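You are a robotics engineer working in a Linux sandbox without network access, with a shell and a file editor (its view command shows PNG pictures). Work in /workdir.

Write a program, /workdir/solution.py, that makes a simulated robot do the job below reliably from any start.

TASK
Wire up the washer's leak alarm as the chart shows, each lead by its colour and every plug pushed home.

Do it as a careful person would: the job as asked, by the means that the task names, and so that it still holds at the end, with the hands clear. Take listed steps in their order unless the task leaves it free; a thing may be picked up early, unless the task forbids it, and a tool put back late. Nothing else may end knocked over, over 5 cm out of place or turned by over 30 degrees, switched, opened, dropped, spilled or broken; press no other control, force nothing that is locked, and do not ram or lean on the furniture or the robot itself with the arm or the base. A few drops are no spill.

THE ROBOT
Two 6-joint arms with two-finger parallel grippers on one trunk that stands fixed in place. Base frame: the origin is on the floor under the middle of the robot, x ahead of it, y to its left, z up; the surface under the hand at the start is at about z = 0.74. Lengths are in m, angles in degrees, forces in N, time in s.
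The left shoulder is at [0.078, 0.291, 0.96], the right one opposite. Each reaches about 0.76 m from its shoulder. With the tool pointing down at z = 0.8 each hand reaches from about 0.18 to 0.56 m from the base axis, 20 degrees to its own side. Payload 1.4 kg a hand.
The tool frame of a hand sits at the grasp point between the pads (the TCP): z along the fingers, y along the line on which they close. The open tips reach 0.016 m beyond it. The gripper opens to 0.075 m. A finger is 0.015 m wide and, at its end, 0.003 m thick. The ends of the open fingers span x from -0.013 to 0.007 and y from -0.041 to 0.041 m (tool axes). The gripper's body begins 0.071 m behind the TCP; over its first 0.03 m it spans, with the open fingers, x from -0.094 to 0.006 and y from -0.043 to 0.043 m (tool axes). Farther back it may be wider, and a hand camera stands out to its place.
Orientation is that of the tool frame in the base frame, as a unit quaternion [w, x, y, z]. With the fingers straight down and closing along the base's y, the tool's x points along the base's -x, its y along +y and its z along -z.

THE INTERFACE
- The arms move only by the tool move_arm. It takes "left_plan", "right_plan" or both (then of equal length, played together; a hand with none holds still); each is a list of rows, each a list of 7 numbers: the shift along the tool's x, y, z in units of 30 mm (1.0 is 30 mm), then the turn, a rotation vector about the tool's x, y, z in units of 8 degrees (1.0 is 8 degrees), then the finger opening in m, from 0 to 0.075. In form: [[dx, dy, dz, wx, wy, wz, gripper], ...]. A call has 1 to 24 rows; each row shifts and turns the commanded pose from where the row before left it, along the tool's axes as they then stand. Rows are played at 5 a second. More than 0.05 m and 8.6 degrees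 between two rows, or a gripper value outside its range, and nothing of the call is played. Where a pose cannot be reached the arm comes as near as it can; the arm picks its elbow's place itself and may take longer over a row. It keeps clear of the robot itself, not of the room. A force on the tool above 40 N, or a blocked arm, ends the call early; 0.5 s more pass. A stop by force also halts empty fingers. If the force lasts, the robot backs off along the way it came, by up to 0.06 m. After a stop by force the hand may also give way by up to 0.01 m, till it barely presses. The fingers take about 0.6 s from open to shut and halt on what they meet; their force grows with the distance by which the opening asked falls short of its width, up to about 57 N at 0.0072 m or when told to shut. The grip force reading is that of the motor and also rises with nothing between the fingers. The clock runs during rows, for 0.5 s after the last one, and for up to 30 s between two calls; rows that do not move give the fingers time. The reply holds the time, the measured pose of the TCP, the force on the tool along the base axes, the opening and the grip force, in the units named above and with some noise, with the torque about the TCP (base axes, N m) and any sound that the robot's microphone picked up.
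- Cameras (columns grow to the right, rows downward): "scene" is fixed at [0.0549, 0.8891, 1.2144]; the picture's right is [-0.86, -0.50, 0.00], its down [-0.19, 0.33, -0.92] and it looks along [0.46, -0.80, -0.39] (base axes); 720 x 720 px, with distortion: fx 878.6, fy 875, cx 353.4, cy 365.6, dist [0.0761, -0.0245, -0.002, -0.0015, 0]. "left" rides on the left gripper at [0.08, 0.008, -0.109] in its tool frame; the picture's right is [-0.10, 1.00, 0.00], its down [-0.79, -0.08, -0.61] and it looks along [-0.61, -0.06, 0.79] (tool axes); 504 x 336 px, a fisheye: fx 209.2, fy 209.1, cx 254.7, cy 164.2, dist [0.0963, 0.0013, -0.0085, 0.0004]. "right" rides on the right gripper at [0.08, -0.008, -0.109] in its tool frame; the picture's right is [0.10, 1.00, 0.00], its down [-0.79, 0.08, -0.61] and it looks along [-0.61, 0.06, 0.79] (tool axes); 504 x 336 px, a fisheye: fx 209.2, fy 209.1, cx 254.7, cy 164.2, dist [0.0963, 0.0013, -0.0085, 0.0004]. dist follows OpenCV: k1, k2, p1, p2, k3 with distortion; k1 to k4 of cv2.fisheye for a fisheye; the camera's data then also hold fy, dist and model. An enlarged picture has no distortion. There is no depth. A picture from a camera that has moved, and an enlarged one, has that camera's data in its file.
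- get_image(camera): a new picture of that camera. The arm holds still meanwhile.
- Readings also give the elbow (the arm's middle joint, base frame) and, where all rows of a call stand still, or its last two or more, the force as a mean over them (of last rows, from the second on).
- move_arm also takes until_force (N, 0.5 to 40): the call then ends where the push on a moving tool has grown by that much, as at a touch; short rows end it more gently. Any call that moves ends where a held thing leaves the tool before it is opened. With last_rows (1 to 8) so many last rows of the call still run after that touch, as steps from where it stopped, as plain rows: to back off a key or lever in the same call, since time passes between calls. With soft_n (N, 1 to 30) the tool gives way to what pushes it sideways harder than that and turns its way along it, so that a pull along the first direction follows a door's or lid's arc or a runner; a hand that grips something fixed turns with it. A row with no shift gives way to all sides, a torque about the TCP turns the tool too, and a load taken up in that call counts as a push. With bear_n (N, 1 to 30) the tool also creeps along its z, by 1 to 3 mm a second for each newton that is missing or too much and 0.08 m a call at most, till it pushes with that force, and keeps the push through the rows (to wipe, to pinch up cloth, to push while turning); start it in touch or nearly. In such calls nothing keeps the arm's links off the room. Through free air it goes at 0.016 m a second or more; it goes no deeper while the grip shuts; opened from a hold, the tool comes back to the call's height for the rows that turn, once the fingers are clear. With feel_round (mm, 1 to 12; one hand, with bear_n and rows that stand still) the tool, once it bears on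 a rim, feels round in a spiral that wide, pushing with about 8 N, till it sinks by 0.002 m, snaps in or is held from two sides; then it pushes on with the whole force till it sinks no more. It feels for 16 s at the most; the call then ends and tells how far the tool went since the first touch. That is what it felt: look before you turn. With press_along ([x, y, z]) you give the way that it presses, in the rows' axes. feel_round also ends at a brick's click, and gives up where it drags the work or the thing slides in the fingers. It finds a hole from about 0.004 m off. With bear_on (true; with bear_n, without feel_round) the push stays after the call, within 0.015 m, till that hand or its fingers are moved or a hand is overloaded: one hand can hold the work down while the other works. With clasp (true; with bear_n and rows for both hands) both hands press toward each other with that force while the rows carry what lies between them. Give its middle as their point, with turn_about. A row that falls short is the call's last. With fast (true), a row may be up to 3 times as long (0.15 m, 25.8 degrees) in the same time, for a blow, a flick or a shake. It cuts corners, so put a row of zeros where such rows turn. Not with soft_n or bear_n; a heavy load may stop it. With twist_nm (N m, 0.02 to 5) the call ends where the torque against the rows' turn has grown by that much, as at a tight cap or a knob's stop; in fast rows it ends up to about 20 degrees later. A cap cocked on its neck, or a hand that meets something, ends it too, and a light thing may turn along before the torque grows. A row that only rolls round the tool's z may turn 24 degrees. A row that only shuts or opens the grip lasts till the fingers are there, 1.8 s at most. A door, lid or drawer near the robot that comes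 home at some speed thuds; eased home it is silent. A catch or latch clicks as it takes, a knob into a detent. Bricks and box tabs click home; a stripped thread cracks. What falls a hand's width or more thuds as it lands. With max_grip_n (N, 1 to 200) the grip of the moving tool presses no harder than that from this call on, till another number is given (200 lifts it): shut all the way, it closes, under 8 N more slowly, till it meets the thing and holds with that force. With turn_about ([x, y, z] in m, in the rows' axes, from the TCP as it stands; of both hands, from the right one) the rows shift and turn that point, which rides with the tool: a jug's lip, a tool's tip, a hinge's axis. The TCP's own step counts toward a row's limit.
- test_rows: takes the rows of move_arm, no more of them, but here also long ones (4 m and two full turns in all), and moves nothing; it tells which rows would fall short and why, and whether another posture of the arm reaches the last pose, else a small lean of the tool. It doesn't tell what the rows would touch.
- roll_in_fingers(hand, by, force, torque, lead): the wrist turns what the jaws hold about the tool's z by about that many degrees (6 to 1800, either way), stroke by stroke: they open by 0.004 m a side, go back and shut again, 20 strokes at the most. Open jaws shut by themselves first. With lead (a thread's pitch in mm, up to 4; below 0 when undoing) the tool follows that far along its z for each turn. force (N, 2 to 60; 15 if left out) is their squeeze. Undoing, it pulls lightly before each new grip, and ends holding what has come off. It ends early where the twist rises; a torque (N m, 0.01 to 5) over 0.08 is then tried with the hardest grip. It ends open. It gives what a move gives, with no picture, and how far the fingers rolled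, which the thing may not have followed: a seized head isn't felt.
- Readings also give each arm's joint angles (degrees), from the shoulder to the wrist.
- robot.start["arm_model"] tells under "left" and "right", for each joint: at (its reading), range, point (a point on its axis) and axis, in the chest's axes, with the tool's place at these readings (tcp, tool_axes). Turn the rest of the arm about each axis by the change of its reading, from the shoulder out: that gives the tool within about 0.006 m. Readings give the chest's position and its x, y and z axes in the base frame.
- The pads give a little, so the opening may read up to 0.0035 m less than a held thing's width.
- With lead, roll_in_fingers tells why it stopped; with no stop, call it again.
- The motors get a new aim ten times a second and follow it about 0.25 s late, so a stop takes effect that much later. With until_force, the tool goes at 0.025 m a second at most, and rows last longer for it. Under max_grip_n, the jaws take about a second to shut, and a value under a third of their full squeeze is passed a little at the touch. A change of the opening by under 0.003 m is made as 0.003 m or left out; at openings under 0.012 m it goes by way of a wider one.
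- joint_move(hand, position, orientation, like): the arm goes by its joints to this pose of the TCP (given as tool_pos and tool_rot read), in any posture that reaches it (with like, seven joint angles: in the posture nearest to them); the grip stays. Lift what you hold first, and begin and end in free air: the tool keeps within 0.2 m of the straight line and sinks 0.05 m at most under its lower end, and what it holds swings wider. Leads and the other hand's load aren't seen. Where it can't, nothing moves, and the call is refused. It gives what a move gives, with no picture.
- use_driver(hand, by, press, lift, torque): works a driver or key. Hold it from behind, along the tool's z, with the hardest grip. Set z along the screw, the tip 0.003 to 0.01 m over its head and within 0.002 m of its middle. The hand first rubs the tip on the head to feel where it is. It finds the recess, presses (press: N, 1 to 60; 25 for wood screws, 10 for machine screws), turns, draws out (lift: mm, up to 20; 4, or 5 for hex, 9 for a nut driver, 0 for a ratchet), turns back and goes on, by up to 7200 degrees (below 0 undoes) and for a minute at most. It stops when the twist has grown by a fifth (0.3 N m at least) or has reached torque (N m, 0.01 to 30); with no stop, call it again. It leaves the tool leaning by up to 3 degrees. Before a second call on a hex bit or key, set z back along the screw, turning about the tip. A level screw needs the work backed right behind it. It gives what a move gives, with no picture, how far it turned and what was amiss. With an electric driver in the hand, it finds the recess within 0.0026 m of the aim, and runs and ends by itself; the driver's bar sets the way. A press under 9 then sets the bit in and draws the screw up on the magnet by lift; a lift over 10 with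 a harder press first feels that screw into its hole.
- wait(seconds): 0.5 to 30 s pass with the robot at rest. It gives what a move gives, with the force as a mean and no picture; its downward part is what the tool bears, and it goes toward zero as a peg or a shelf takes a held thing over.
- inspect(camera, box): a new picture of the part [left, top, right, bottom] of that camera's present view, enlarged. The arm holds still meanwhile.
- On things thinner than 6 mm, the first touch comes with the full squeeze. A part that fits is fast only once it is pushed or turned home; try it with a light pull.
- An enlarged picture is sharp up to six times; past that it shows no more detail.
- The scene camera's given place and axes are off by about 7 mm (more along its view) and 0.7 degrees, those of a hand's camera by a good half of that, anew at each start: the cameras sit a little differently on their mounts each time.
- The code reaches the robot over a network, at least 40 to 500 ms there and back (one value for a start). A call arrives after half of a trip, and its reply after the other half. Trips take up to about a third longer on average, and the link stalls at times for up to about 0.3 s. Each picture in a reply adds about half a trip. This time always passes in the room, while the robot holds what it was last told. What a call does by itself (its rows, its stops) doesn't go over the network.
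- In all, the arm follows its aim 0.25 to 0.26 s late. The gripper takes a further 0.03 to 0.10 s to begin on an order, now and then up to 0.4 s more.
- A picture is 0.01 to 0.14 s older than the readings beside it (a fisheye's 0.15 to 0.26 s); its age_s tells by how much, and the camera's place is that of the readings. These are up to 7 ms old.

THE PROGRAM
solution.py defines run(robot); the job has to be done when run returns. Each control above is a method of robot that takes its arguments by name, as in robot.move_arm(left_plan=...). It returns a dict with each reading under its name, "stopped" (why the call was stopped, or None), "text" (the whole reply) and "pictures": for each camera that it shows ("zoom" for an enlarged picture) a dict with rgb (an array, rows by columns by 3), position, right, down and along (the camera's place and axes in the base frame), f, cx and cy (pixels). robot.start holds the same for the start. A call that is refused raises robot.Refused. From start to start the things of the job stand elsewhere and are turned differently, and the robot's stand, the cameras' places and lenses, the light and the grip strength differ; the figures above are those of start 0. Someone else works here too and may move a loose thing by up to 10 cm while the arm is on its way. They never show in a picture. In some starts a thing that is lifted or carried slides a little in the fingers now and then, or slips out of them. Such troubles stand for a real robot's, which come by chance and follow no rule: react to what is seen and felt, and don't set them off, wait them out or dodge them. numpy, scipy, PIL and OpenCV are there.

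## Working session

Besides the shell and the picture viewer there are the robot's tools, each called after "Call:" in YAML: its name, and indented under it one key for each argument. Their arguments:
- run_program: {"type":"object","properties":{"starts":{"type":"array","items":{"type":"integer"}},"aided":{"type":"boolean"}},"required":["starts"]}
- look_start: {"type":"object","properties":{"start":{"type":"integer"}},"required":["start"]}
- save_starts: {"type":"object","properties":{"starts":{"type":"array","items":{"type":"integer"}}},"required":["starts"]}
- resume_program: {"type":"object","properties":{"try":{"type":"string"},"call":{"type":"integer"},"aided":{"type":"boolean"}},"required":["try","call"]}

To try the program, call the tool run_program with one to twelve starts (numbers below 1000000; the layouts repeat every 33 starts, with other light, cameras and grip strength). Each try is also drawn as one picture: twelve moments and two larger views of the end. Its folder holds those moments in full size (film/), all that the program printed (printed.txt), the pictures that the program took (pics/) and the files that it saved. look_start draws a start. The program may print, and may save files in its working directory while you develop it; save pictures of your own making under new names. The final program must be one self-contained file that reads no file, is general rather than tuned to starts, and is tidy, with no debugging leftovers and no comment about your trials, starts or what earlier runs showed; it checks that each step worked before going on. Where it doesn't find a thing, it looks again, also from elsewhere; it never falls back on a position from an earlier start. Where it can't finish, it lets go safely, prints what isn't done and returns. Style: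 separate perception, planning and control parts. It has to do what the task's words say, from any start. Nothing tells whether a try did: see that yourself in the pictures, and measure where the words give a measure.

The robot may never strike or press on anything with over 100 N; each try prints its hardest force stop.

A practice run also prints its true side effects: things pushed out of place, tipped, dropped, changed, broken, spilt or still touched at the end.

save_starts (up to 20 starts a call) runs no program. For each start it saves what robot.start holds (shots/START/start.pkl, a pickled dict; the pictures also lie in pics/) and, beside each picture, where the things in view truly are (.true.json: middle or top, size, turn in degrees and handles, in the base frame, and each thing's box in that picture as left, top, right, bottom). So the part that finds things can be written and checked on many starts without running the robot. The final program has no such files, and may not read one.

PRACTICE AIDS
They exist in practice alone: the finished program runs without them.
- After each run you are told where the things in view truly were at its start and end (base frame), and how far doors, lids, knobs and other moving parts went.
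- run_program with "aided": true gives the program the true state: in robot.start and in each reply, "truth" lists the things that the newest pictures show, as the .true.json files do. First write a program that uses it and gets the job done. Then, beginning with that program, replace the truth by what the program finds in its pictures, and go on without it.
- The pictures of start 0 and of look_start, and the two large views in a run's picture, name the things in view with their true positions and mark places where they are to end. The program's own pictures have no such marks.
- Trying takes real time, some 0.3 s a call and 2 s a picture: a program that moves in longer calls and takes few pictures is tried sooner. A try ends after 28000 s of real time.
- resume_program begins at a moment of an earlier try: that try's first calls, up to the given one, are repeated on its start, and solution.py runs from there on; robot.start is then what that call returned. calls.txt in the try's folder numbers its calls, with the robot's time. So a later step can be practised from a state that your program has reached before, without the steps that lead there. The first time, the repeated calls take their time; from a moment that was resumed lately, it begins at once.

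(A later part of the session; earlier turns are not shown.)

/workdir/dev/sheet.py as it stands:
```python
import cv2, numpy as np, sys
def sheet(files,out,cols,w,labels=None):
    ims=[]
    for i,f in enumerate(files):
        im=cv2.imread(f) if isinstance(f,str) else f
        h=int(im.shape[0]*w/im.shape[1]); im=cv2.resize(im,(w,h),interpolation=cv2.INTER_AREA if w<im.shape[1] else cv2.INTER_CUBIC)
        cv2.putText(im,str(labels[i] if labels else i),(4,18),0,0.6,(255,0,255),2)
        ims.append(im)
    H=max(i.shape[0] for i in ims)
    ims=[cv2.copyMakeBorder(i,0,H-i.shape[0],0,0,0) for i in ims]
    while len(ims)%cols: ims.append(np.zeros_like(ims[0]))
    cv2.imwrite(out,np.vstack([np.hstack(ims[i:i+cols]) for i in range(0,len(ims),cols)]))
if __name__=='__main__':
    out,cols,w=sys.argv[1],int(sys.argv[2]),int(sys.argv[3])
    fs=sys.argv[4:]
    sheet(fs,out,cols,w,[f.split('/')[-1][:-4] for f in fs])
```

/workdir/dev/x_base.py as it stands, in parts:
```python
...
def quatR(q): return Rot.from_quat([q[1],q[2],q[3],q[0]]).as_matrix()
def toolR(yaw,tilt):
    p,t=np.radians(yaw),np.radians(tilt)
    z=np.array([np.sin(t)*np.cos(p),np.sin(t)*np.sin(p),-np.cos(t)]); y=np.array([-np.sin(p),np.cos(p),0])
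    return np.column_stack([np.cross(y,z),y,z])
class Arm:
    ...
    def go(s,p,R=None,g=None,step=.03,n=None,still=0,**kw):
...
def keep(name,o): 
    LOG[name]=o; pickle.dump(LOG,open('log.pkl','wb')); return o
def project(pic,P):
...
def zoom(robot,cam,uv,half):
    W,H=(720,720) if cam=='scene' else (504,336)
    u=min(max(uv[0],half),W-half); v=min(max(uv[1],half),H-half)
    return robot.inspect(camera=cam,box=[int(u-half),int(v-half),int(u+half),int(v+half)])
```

View /workdir/view/a.png

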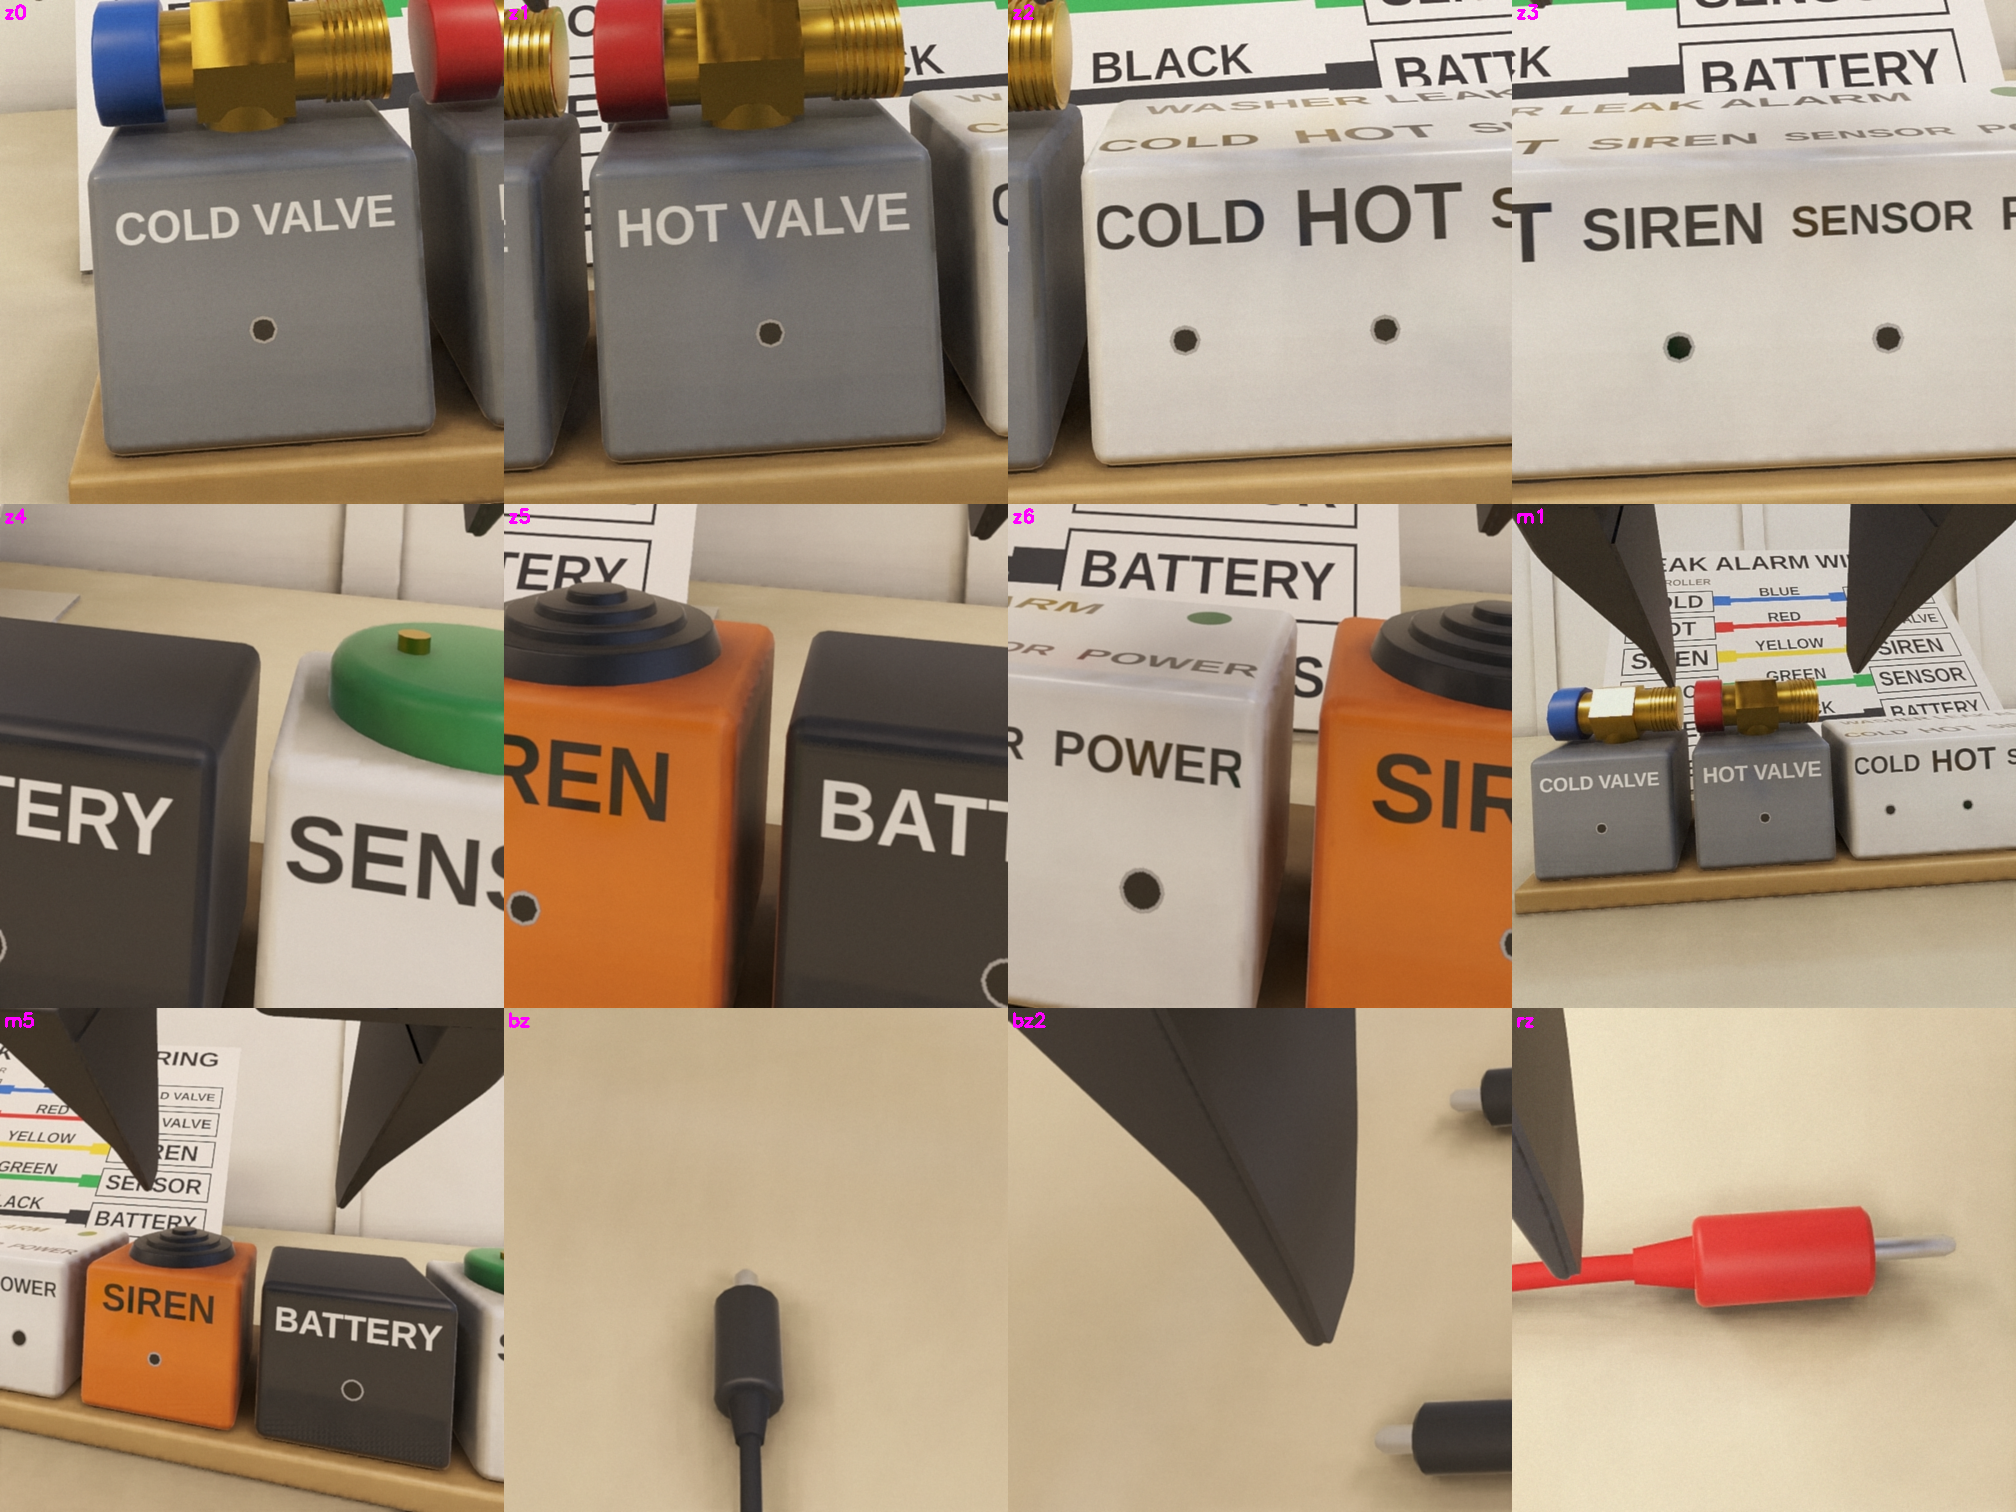

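View /workdir/view/b.png

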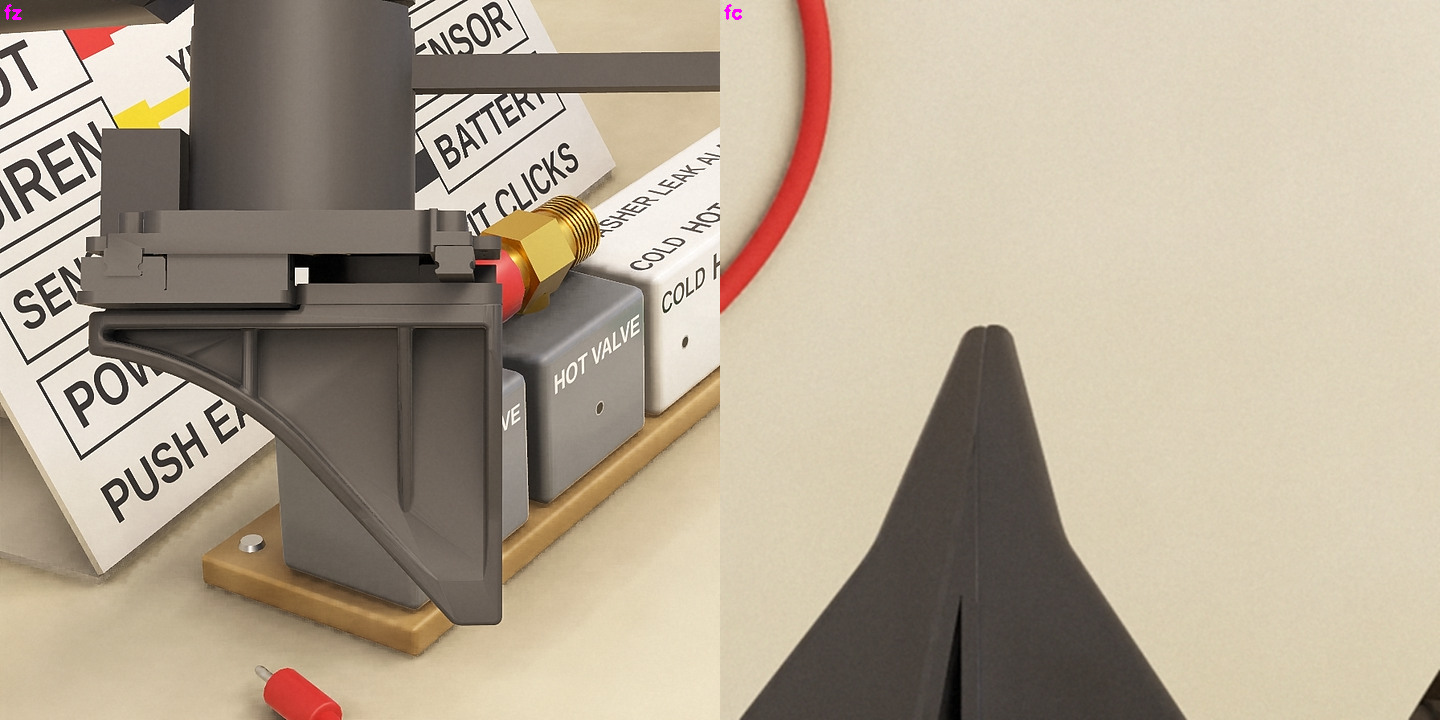

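```bash
cd /workdir; cat >> dev/x_base.py <<'E'
class Kin:
    IDX=[0,1,3,4,5,6]
    def __init__(s,start,side):
        m=start['arm_model'][side]; C=np.array(start['chest axes']).T; c=np.array(start['chest position'])
        s.q0=np.radians(np.array(m['at'])[s.IDX]); s.lim=np.radians(np.array(m['range'])[s.IDX])
        s.pt=np.array(m['point'])[s.IDX]@C.T+c; s.ax=np.array(m['axis'])[s.IDX]@C.T; s.ax/=np.linalg.norm(s.ax,axis=1)[:,None]
        s.p0=C@np.array(m['tcp'])+c; s.R0=Rot.from_matrix(C@np.array(m['tool_axes']).T).as_matrix()
    def fk(s,q,jac=False):
        R=np.eye(3); t=np.zeros(3); A=[];P=[]
        for a,p,d in zip(s.ax,s.pt,q-s.q0):
            A.append(R@a); P.append(R@p+t)
            Rj=cv2.Rodrigues(a*d)[0]; t=t+R@(p-Rj@p); R=R@Rj
        p=R@s.p0+t; R=R@s.R0
        if not jac: return p,R
        A=np.array(A); return p,R,np.vstack([np.cross(A,p-np.array(P)).T,A.T])
    def ik(s,p,R,q=None):
        q=(s.q0 if q is None else q).copy()
        for _ in range(60):
            pc,Rc,J=s.fk(q,True); e=np.r_[p-pc,.2*cv2.Rodrigues(R@Rc.T)[0].ravel()]
            if np.linalg.norm(e)<1e-5: break
            J[3:]*=.2; dq=np.linalg.solve(J.T@J+1e-4*np.eye(6)*min(1,np.linalg.norm(e)*100),J.T@e)
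            q=np.clip(q+dq*min(1,.4/np.abs(dq).max()),s.lim[:,0],s.lim[:,1])
        return q,np.linalg.norm(e)
E
cat > dev/t1.py <<'E'
import sys,json; sys.path.insert(0,'dev')
from x_base import *
st=pickle.load(open('shots/0/start.pkl','rb'))
K={s:Kin(st,s) for s in ('left','right')}
L=pickle.load(open('runs/005_start0/log.pkl','rb'))
o=L['fp']
for s in K:
    q=np.radians(np.array(o[s+'_joint angles'])[Kin.IDX]); p,R=K[s].fk(q); print(p-o[s+'_tool_pos'],np.degrees(Rot.from_matrix(R@quatR(o[s+'_tool_rot']).T).as_rotvec()))
k=K['left']
for z in (.757,.79,.83):
  for tilt in (0,15,25,30,35,40,45,50):
    r=[x for x in np.arange(.15,.9,.005) if k.ik(np.array([x,.3,z]),toolR(0,tilt))[1]<1e-4]
    print(z,tilt,round(min(r)-.06,3),round(max(r)-.06,3))
for i in range(33):
    seen={}
    for c in ['scene','left','right']:
        for t in json.load(open(f'shots/{i}/pics/000_{c}.true.json'))['things']:
            if 'plug' in t['name']: seen[(t['name'],tuple(t['centre']))]=t
    out=[]
    for (n,c),t in sorted(seen.items()):
        best=99
        for s in K:
            for tilt in (30,35,40,45,50,55,60):
                if tilt>=best: break
                yaw=t['yaw']+90; d=np.array([np.cos(np.radians(yaw)),np.sin(np.radians(yaw)),0])
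                if K[s].ik(np.array(c)-.013*d+[0,0,.011],toolR(yaw,tilt))[1]<1e-4: best=tilt
        if best>30: out.append((n,c[:2],best))
    print(i,out)
E
python3 dev/t1.py
```

```text
[-0.0003 -0.0001 -0.0004] [-0.072  -0.0014  0.0736]
[0.0001 0.0001 0.0004] [ 0.0398 -0.0561 -0.0077]
0.757 0 0.09 0.49
0.757 15 0.115 0.55
0.757 25 0.16 0.595
0.757 30 0.185 0.615
0.757 35 0.205 0.635
0.757 40 0.23 0.655
0.757 45 0.245 0.675
0.757 50 0.26 0.69
0.79 0 0.09 0.485
0.79 15 0.09 0.55
0.79 25 0.135 0.59
0.79 30 0.165 0.615
0.79 35 0.19 0.635
0.79 40 0.215 0.655
0.79 45 0.24 0.67
0.79 50 0.26 0.69
0.83 0 0.09 0.48
0.83 15 0.09 0.54
0.83 25 0.09 0.585
0.83 30 0.09 0.605
0.83 35 0.1 0.625
0.83 40 0.12 0.65
0.83 45 0.21 0.67
0.83 50 0.24 0.685
0 []
1 [('black plug', (0.703, -0.215), 40)]
2 []
3 [('black plug', (0.703, -0.334), 45), ('black plug', (0.754, -0.411), 99)]
4 [('red plug', (0.709, 0.403), 55), ('red plug', (0.763, 0.477), 99)]
5 [('blue plug', (0.377, 0.149), 99)]
6 []
7 [('black plug', (0.703, -0.314), 35), ('red plug', (0.708, 0.466), 45), ('red plug', (0.714, 0.375), 40)]
8 [('red plug', (0.676, 0.521), 40), ('red plug', (0.714, 0.437), 45)]
9 []
10 []
11 [('red plug', (0.652, 0.543), 35), ('red plug', (0.684, 0.457), 35)]
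12 []
13 []
14 [('red plug', (0.634, 0.521), 35)]
15 []
16 [('black plug', (0.692, -0.407), 35)]
17 []
18 []
19 []
20 []
21 [('red plug', (0.669, 0.509), 99)]
22 []
23 [('red plug', (0.688, 0.163), 40)]
24 [('black plug', (0.666, -0.463), 40)]
25 []
26 []
27 []
28 []
29 []
30 []
31 [('black plug', (0.708, -0.4), 50), ('red plug', (0.718, 0.474), 45), ('red plug', (0.728, 0.382), 45)]
32 [('black plug', (0.676, -0.3), 35), ('red plug', (0.711, 0.353), 40), ('red plug', (0.74, 0.441), 55)]
```

```bash
cd /workdir; python3 -c "
import pickle,sys,cv2
sys.path.insert(0,'dev')
from sheet import sheet
L=pickle.load(open('runs/005_start0/log.pkl','rb'))
g=lambda k: cv2.cvtColor(list(L[k]['pictures'].values())[0]['rgb'],cv2.COLOR_RGB2BGR)
ks=['m%d'%i for i in range(7)]
sheet([g(k)[::-1,::-1].copy() for k in ks],'view/a.png',4,504,ks)
"
```

```text
(no output)
```

View /workdir/view/a.png

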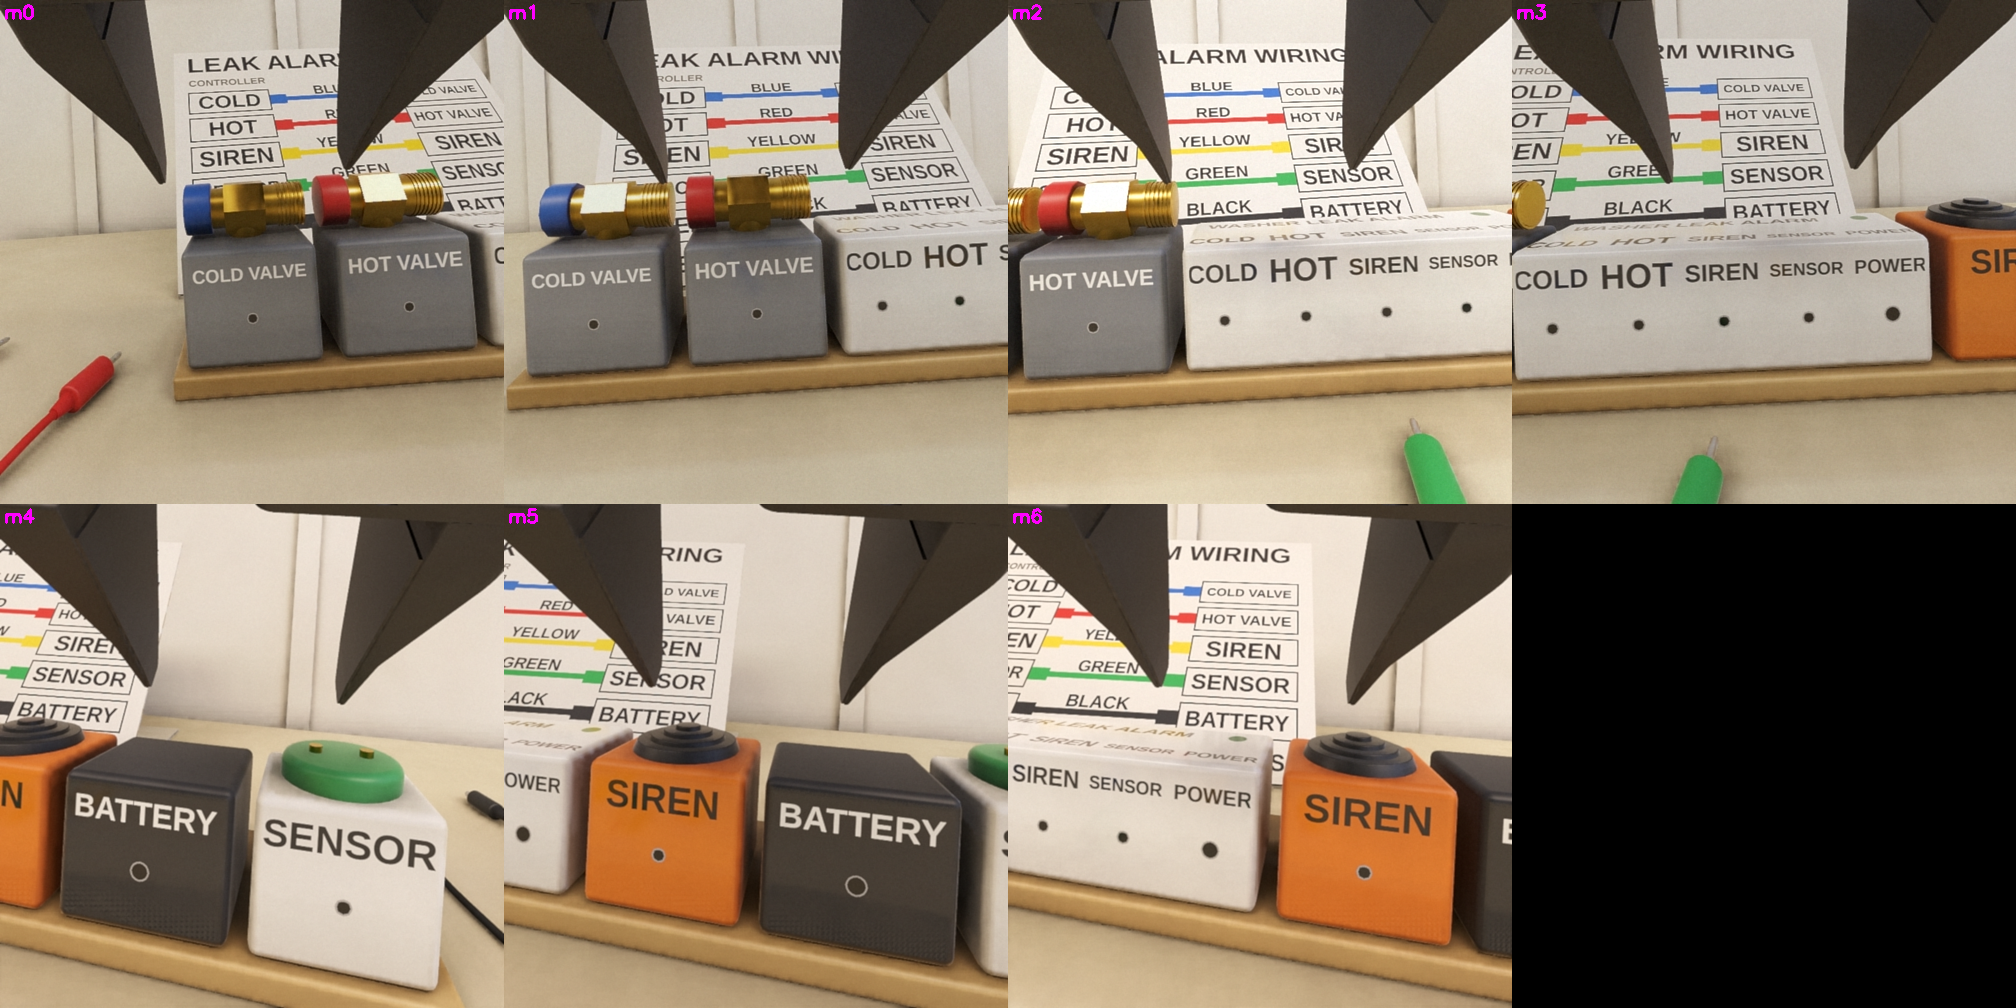

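```bash
cd /workdir; cat > dev/ba.py <<'E'
import sys; sys.path.insert(0,'dev')
from x_base import *
from scipy.optimize import least_squares
L=pickle.load(open('runs/005_start0/log.pkl','rb'))
pics={k:L[k]['pictures']['zoom'] for k in L if k[0] in 'mz' and k[1].isdigit()}
obs={'m0':{0:(252,318),1:(409,307)},'m1':{0:(89,324),1:(253,314),2:(378,306),3:(455,301)},
'm2':{1:(85,327),2:(217,320),3:(298,316),4:(378,312),5:(459,308)},'m3':{2:(40,329),3:(126,325),4:(212,321),5:(297,317),6:(380,314)},
'm4':{8:(139,367),9:(343,403)},'m5':{6:(19,330),7:(154,351),8:(352,382)},'m6':{4:(35,321),5:(115,333),6:(202,345),7:(356,368)},
'z0':{0:(263,329)},'z1':{1:(266,332)},'z2':{2:(177,339),3:(376,329)},'z3':{4:(167,347),5:(376,338)},'z6':{6:(134,385)}}
def refine(g,uv,r):
    uv=np.array(uv,float)
    for it in range(4):
        a=np.linspace(0,2*np.pi,48,endpoint=False); t=np.arange(.3*r,1.7*r,.1)
        X=(uv[0]+np.outer(np.cos(a),t)).astype('f'); Y=(uv[1]+np.outer(np.sin(a),t)).astype('f')
        v=cv2.remap(g,X,Y,cv2.INTER_CUBIC); d=cv2.GaussianBlur(np.gradient(v,axis=1),(15,1),0); rr=t[d.argmax(1)]
        c=np.linalg.lstsq(np.c_[np.ones(48),np.cos(a),np.sin(a),np.cos(2*a),np.sin(2*a)],rr,rcond=None)[0]; uv+=c[1:3]
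    return uv,c[0]
H=[]
for k,d in obs.items():
    g=cv2.cvtColor(pics[k]['rgb'],cv2.COLOR_RGB2GRAY).astype('f')
    for j,uv in d.items():
        r=pics[k]['f']*(.003 if j in(6,8) else .002)/.19
        p,rr=refine(g,503-np.array(uv),r); H.append((k,j,p,rr))
# board frame: X into the face, Y left, Z up; origin at the controller's middle socket
Rb=Rot.from_euler('z',5,degrees=True).as_matrix(); tb=np.array([.525,.06,.772])
def cam(k,x):
    p=pics[k]; i=int(k[1]); R=Rb.T@np.column_stack([p['right'],p['down'],p['along']]); c=Rb.T@(p['position']-tb)
    R=Rot.from_rotvec(x[6*i:6*i+3]).as_matrix()@R
    return dict(position=c+x[6*i+3:6*i+6],right=R[:,0],down=R[:,1],along=R[:,2],f=p['f'],cx=p['cx'],cy=p['cy'])
def back(c,uv):
    uv=np.atleast_2d(uv); d=np.outer((uv[:,0]-c['cx'])/c['f'],c['right'])+np.outer((uv[:,1]-c['cy'])/c['f'],c['down'])+c['along']
    return c['position']+d*(-c['position'][0]/d[:,:1])
Y0=np.array([.19,.12,.07,.035,0,-.035,-.07,-.12,-.19,-.26])
M=[]
def res(x):
    Y=x[42:52]; r=[]; C={k:cam(k,x) for k in pics}
    for k,j,p,rr in H: r+=list((project(C[k],[0,Y[j],0])[0]-p)*3)
    for a,b,pa,pb in M: r+=list(((back(C[a],pa)-back(C[b],pb))[:,1:]*2000).ravel())
    r+=[Y[4]*1e5]
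    P=x[:42].reshape(7,6); 
    for grp in (slice(0,4),slice(4,7)):
        r+=list(((P[grp,:3]-P[grp,:3].mean(0))/.02).ravel())+list(((P[grp,3:]-P[grp,3:].mean(0))/.002).ravel())
    r+=list(P[:,:3].ravel()/.1)+list(P[:,3:].ravel()/.05)
    return np.array(r)
x=np.r_[np.zeros(42),Y0]
S=4000; U,V=np.meshgrid(np.arange(2200),np.arange(400)); G=np.c_[np.zeros(U.size),.25-U.ravel()/S,.06-V.ravel()/S]
def rect(k,x):
    uv=project(cam(k,x),G).astype('f').reshape(400,2200,2)
    return cv2.remap(pics[k]['rgb'],uv[...,0],uv[...,1],cv2.INTER_CUBIC),uv
for it in range(4):
    x=least_squares(res,x,loss='soft_l1').x; print(x[42:]*1000,np.sqrt(np.mean(res(x)**2)))
    Rs={k:rect(k,x) for k in pics}; M=[]
    for a in pics:
        ga=cv2.cvtColor(Rs[a][0],cv2.COLOR_RGB2GRAY); m=np.zeros_like(ga); m[135:185]=255
        ok=lambda k: cv2.erode(((Rs[k][1]>0).all(2)&(Rs[k][1]<503).all(2)).astype('uint8'),np.ones((31,31)))
        for b in pics:
            if a>=b or a[1]==b[1]: continue
            gb=cv2.cvtColor(Rs[b][0],cv2.COLOR_RGB2GRAY); mm=m*ok(a)*ok(b)
            if mm.sum()<255*500: continue
            p=cv2.goodFeaturesToTrack(ga,30,.2,15,mask=mm)
            q,st,e=cv2.calcOpticalFlowPyrLK(ga,gb,p,None,winSize=(25,25),maxLevel=2 if it==0 else 1)
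            p,q=p[:,0],q[:,0]; good=(st[:,0]>0)&(np.linalg.norm(q-p-np.median(q-p,0),axis=1)<(8 if it==0 else 2))
            if good.sum()<3: continue
            W=lambda p: np.c_[np.zeros(len(p)),.25-p[:,0]/S,.06-p[:,1]/S]
            M.append((a,b,project(cam(a,x),W(p[good])),project(cam(b,x),W(q[good]))))
print(np.c_[np.degrees(x[:42].reshape(7,6)[:,:3]),x[:42].reshape(7,6)[:,3:]*1000])
for k,j,p,rr in H: c=cam(k,x); print(k,j,(back(c,p)[0]*1000).round(2),'r',round(rr/c['f']*((np.array([0,x[42+j],0])-c['position'])@c['along'])*1000,2))
out=np.zeros((400,2200,3),'uint8'); best=np.full((400,2200),1e9)
for k in pics:
    if k[0]=='z': continue
    im,uv=Rs[k]; d=np.abs(G[:,1]-cam(k,x)['position'][1]).reshape(400,2200); d[~((uv>0).all(2)&(uv<503).all(2))]=1e9
    out[d<best]=im[d<best]; best=np.minimum(best,d)
o=cv2.cvtColor(out,cv2.COLOR_RGB2BGR); cv2.imwrite('view/mosaic.png',o)
for y in range(-300,260,10): u=int((250-y)*4); cv2.line(o,(u,0),(u,14 if y%50==0 else 6),(0,0,255)); y%50==0 and cv2.putText(o,str(y),(u-12,28),0,.45,(0,0,255))
for z in range(-40,60,10): v=int((60-z)*4); cv2.line(o,(0,v),(2200,v),(255,0,255) ) if 0 else cv2.putText(o,'-'+str(z),(0,v+4),0,.45,(0,0,255))
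cv2.imwrite('view/a.png',np.vstack([o[:,:1100],o[:,1100:]]))
pickle.dump({k:dict(cam(k,x),rgb=pics[k]['rgb']) for k in pics},open('dev/ba.pkl','wb'))
E
python3 dev/ba.py
```

```text
[ 216.3601  139.7698   78.3508   39.381     0.      -39.7621  -79.9881 -144.032  -225.3834 -309.1508] 0.4595411244861832Traceback (most recent call last):
  File "/workdir/dev/ba.py", line 61, in <module>
    q,st,e=cv2.calcOpticalFlowPyrLK(ga,gb,p,None,winSize=(25,25),maxLevel=2 if it==0 else 1)
           ~~~~~~~~~~~~~~~~~~~~~~~~^^^^^^^^^^^^^^^^^^^^^^^^^^^^^^^^^^^^^^^^^^^^^^^^^^^^^^^^^
cv2.error: OpenCV(4.12.0) /io/opencv/modules/video/src/lkpyramid.cpp:1281: error: (-215:Assertion failed) (npoints = prevPtsMat.checkVector(2, CV_32F, true)) >= 0 in function 'calc'
```

View /workdir/view/a.png

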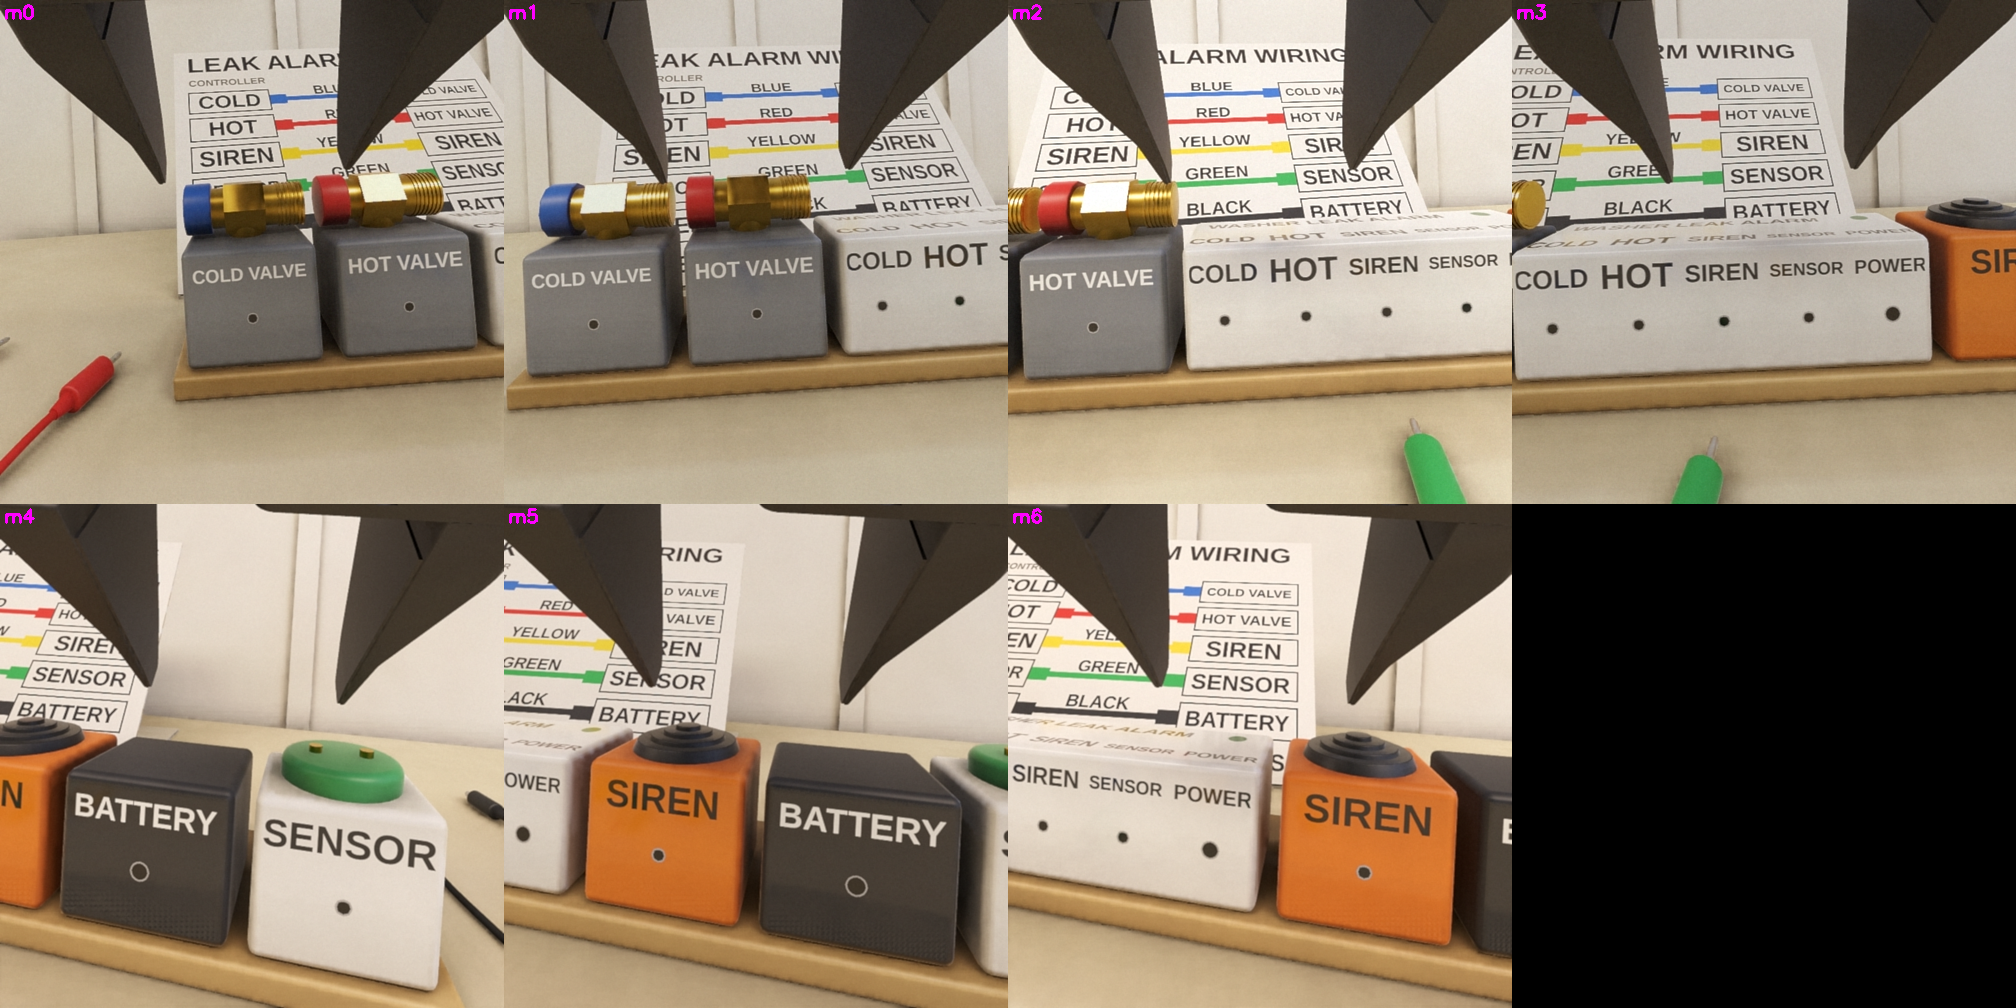

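```bash
cd /workdir; sed -i 's/            q,st,e=cv2/            if p is None: continue\n            q,st,e=cv2/; s/S=4000; U,V=np.meshgrid(np.arange(2200),np.arange(400))/S=4000; U,V=np.meshgrid(np.arange(2400),np.arange(400))/; s/400,2200/400,2400/g; s/o\[:,:1100\],o\[:,1100:\]/o[:,:1200],o[:,1200:]/; s/range(-300,260,10)/range(-340,260,10)/; s/m\[135:185\]/m[110:175]/' dev/ba.py; python3 dev/ba.py
```

```text
[ 216.3601  139.7698   78.3508   39.381     0.      -39.7621  -79.9881 -144.032  -225.3834 -309.1508] 0.4595411244861832
[ 219.9763  140.7114   78.4385   39.2686    0.      -39.3794  -78.8998 -141.1441 -218.3898 -295.9894] 0.39396283331509396
[ 220.3412  140.9566   78.5875   39.3601    0.      -39.4421  -79.0351 -141.3398 -218.5542 -295.8926] 0.3565789732545527
[ 220.3701  140.9537   78.5806   39.3549    0.      -39.4361  -79.0254 -141.3462 -218.5993 -296.0021] 0.3559544843220503
[[ -0.5405  -3.7157   1.9646  26.4915  -4.5657  -8.4947]
 [ -1.2055  -3.6388   2.222   30.814   -3.803   -9.378 ]
 [ -1.7248  -3.2881   2.3593  35.1479  -3.5476 -10.2829]
 [ -1.9561  -2.7025   2.6211  40.0875  -3.7666 -10.3746]
 [  0.811   -3.3356   5.4108  69.0193  -7.7187  -7.9024]
 [  1.0403  -2.7034   5.4096  62.7104  -7.4634  -7.8272]
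 [  1.2064  -2.3088   5.4754  56.334   -8.2013  -8.7949]]
m0 0 [  0.   220.34  -0.19] r 2.09
m0 1 [  0.   140.84   0.01] r 2.09
m1 0 [  0.   220.43  -0.16] r 2.12
m1 1 [  0.   140.9   -0.05] r 2.09
m1 2 [ 0.   78.41 -0.06] r 2.19
m1 3 [ 0.   39.29  0.03] r 2.2
m2 1 [  0.   140.93  -0.04] r 2.12
m2 2 [ 0.   78.46 -0.07] r 2.21
m2 3 [ 0.   39.26  0.03] r 2.2
m2 4 [ 0.   -0.08  0.06] r 2.2
m2 5 [  0.   -39.47   0.06] r 2.18
m3 2 [ 0.   78.59 -0.17] r 2.2
m3 3 [ 0.   39.22 -0.08] r 2.2
m3 4 [ 0.   -0.16 -0.08] r 2.17
m3 5 [  0.   -39.57  -0.06] r 2.18
m3 6 [  0.   -79.04  -0.01] r 3.17
m4 8 [   0.   -218.64    0.05] r 3.0
m4 9 [   0.   -296.     -0.02] r 2.09
m5 6 [  0.   -79.07   0.01] r 2.97
m5 7 [   0.   -141.35   -0.04] r 2.07
m5 8 [   0.   -218.59    0.02] r 3.19
m6 4 [ 0.   -0.05 -0.11] r 2.04
m6 5 [  0.   -39.53  -0.1 ] r 2.08
m6 6 [  0.   -79.02  -0.05] r 3.1
m6 7 [   0.   -141.33   -0.03] r 2.2
z0 0 [  0.   220.36   0.03] r 2.19
z1 1 [  0.   140.98   0.07] r 2.21
z2 2 [ 0.   78.6  -0.03] r 2.21
z2 3 [ 0.   39.41  0.05] r 2.2
z3 4 [0.   0.04 0.04] r 2.2
z3 5 [  0.   -39.39   0.06] r 2.2
z6 6 [  0.   -79.     0.01] r 3.14
```

View /workdir/view/a.png

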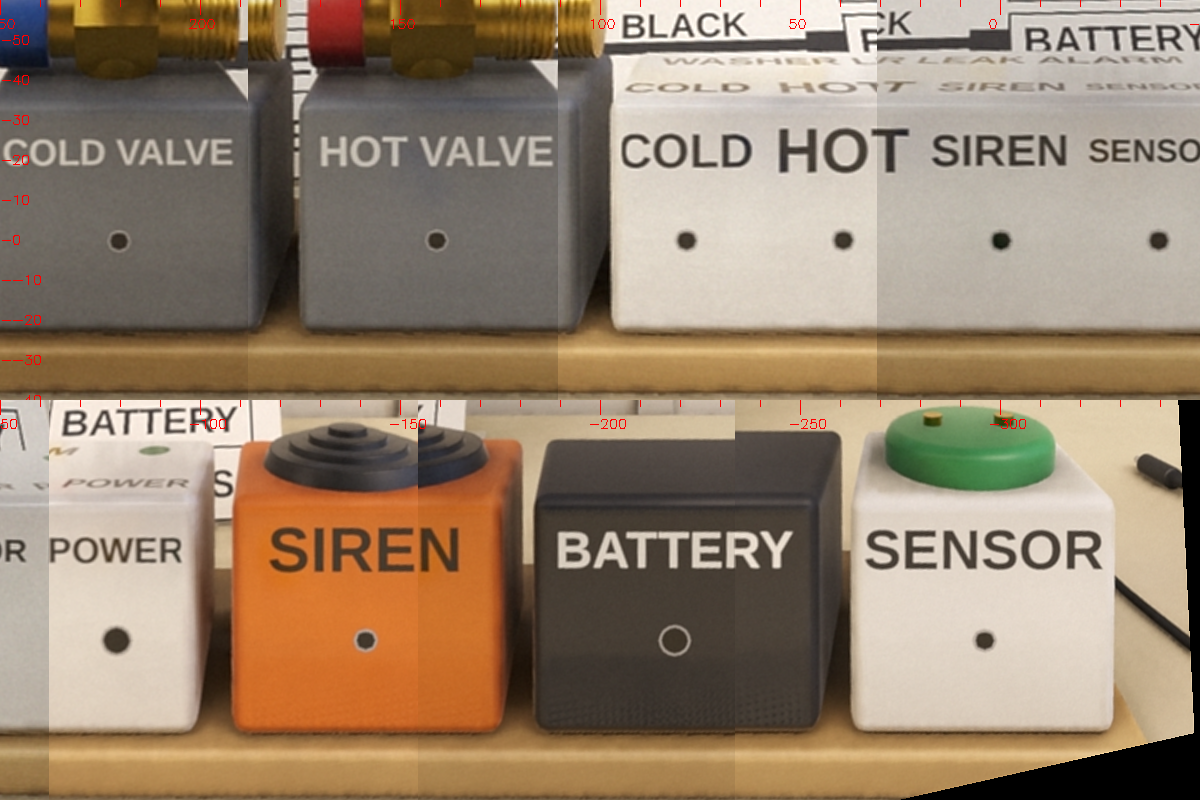

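```bash
cd /workdir; cat dev/x_base.py > solution.py; cat >> solution.py <<'E'
def run(robot):
    L=Arm(robot,'left')
    c=np.array([.358,.201,.747]); yaw=-9; d=np.array([np.cos(np.radians(yaw)),np.sin(np.radians(yaw)),0])
    L.go(c-.013*d+[0,0,.05],toolR(yaw,30),g=.035,still=2)
    keep('a',zoom(robot,'left',[254,125],70))
    o=L.go(c-.013*d+[0,0,-.01],until_force=4,step=.005); print(o['text'])
    keep('b',zoom(robot,'left',[254,135],50))
    sc=robot.start['pictures']['scene']
    keep('c',zoom(robot,'scene',project(sc,c)[0],70))
E
```

```text
(no output)
```

Call:
run_program:
  starts: [0]
  aided: true

```text
start 0: the program ran to its end; ended at 7 s after 5 calls; force stops 0; side effects: none; picture: runs/006_start0/film.png
truly, at the start (base frame, m): blue lead middle [0.24, 0.174, 0.743]; blue plug middle [0.358, 0.201, 0.747], turned -99.0 degrees; blue plug middle [0.343, 0.111, 0.747], turned -99.0 degrees; red lead middle [0.402, 0.45, 0.743]; red plug middle [0.523, 0.459, 0.747], turned -108.0 degrees; red plug middle [0.494, 0.372, 0.747], turned -108.0 degrees; yellow lead middle [0.26, -0.032, 0.744]; yellow plug middle [0.369, 0.02, 0.747], turned -83.0 degrees; yellow plug middle [0.374, -0.065, 0.747], turned -85.0 degrees; green lead middle [0.307, 0.041, 0.743]; green plug middle [0.433, 0.065, 0.747], turned -103.0 degrees; green plug middle [0.398, -0.027, 0.747], turned -96.0 degrees; black lead middle [0.562, -0.363, 0.743]; black plug middle [0.661, -0.297, 0.747], turned -79.0 degrees; black plug middle [0.678, -0.388, 0.747], turned -79.0 degrees
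truly, at the end (base frame, m): blue lead middle [0.24, 0.174, 0.743]; blue plug middle [0.358, 0.201, 0.747], turned -99.0 degrees; blue plug middle [0.343, 0.111, 0.747], turned -99.0 degrees; red lead middle [0.402, 0.45, 0.743]; red plug middle [0.523, 0.459, 0.747], turned -108.0 degrees; red plug middle [0.494, 0.372, 0.747], turned -108.0 degrees; yellow lead middle [0.26, -0.032, 0.744]; yellow plug middle [0.369, 0.02, 0.747], turned -83.0 degrees; yellow plug middle [0.374, -0.065, 0.747], turned -85.0 degrees; green lead middle [0.307, 0.041, 0.743]; green plug middle [0.433, 0.065, 0.747], turned -103.0 degrees; green plug middle [0.398, -0.027, 0.747], turned -96.0 degrees; black lead middle [0.562, -0.363, 0.743]; black plug middle [0.661, -0.297, 0.747], turned -79.0 degrees; black plug middle [0.678, -0.388, 0.747], turned -79.0 degrees; wiring chart middle [0.721, 0.144, 0.873], turned -84.0 degrees
left t=2.5 cmd [0.3452 0.203  0.797 ] err mm [ 1.7 -1.7  4.3] rot [-0.56 -0.06  0.42] F [-0.1  0.   0.8] w 0.035 0.2 stop None []
left t=6.2 cmd [0.3452 0.203  0.737 ] err mm [ 2.5 -1.1 11.9] rot [-0.39 -0.08  0.23] F [-0.5 -0.6  0.1] w 0.035 0.1 stop stopped in row 13 (left hand): the force on the tool changed by as much as was asked; the commanded pose now lies on the row's line, as far along as the tool got []
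clock: 6.2
left_tool_pos: [0.3477, 0.2019, 0.7489]
left_tool_rot: [0.259, 0.073, 0.963, -0.023]
left_wrist_force: [-0.5, -0.6, 0.1]
left_moment: [0.01, -0.01, 0.03]
left_gripper_width: 0.035
left_gripper_force: 0.1
left_joint angles: [20.4, 20.8, 0.0, 147.4, -17.8, 95.5, 10.4]
left_elbow: [0.167, 0.2598, 1.207]
right_tool_pos: [0.2709, -0.4481, 0.991]
right_tool_rot: [-0.005, 0.003, 1.0, -0.008]
right_wrist_force: [0.5, 0.6, 0.3]
right_moment: [0.04, -0.01, 0.03]
right_gripper_width: 0.075
right_gripper_force: 0.1
right_joint angles: [-29.6, 5.0, 0.0, 97.0, 78.1, 91.0, -29.3]
right_elbow: [0.0969, -0.3209, 1.223]
left joints allow a turn about the tool's z of: [130.0, -110.0]
chest position: [0.0001, -0.0, 0.9599]
chest axes: [[1.0, 0.0, 0.0], [0.0, 1.0, 0.0], [0.0, 0.0, 1.0]]
stopped in row 13 (left hand): the force on the tool changed by as much as was asked; the commanded pose now lies on the row's line, as far along as the tool got
```

```bash
cd /workdir; cat > dev/show.py <<'E'
import pickle,sys,cv2,glob
sys.path.insert(0,'dev')
from sheet import sheet
run=sorted(glob.glob('runs/*'))[-1]
L=pickle.load(open(run+'/log.pkl','rb'))
def g(k):
    p=list(L[k]['pictures'].values())[0]; im=cv2.cvtColor(p['rgb'],cv2.COLOR_RGB2BGR)
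    return im if im.shape[0]==720 else im[::-1,::-1].copy()
ks=sys.argv[1:] or [k for k in L if L[k].get('pictures')]
sheet([g(k) for k in ks],'view/a.png',min(4,len(ks)),504 if len(ks)>3 else 600,ks); print(run)
E
python3 dev/show.py; cat $(ls -d runs/*|tail -1)/calls.txt
```

```text
runs/006_start0
1 2.5 s move_arm
2 2.7 s inspect
3 6.2 s move_arm
4 6.5 s inspect
5 6.9 s inspect
```

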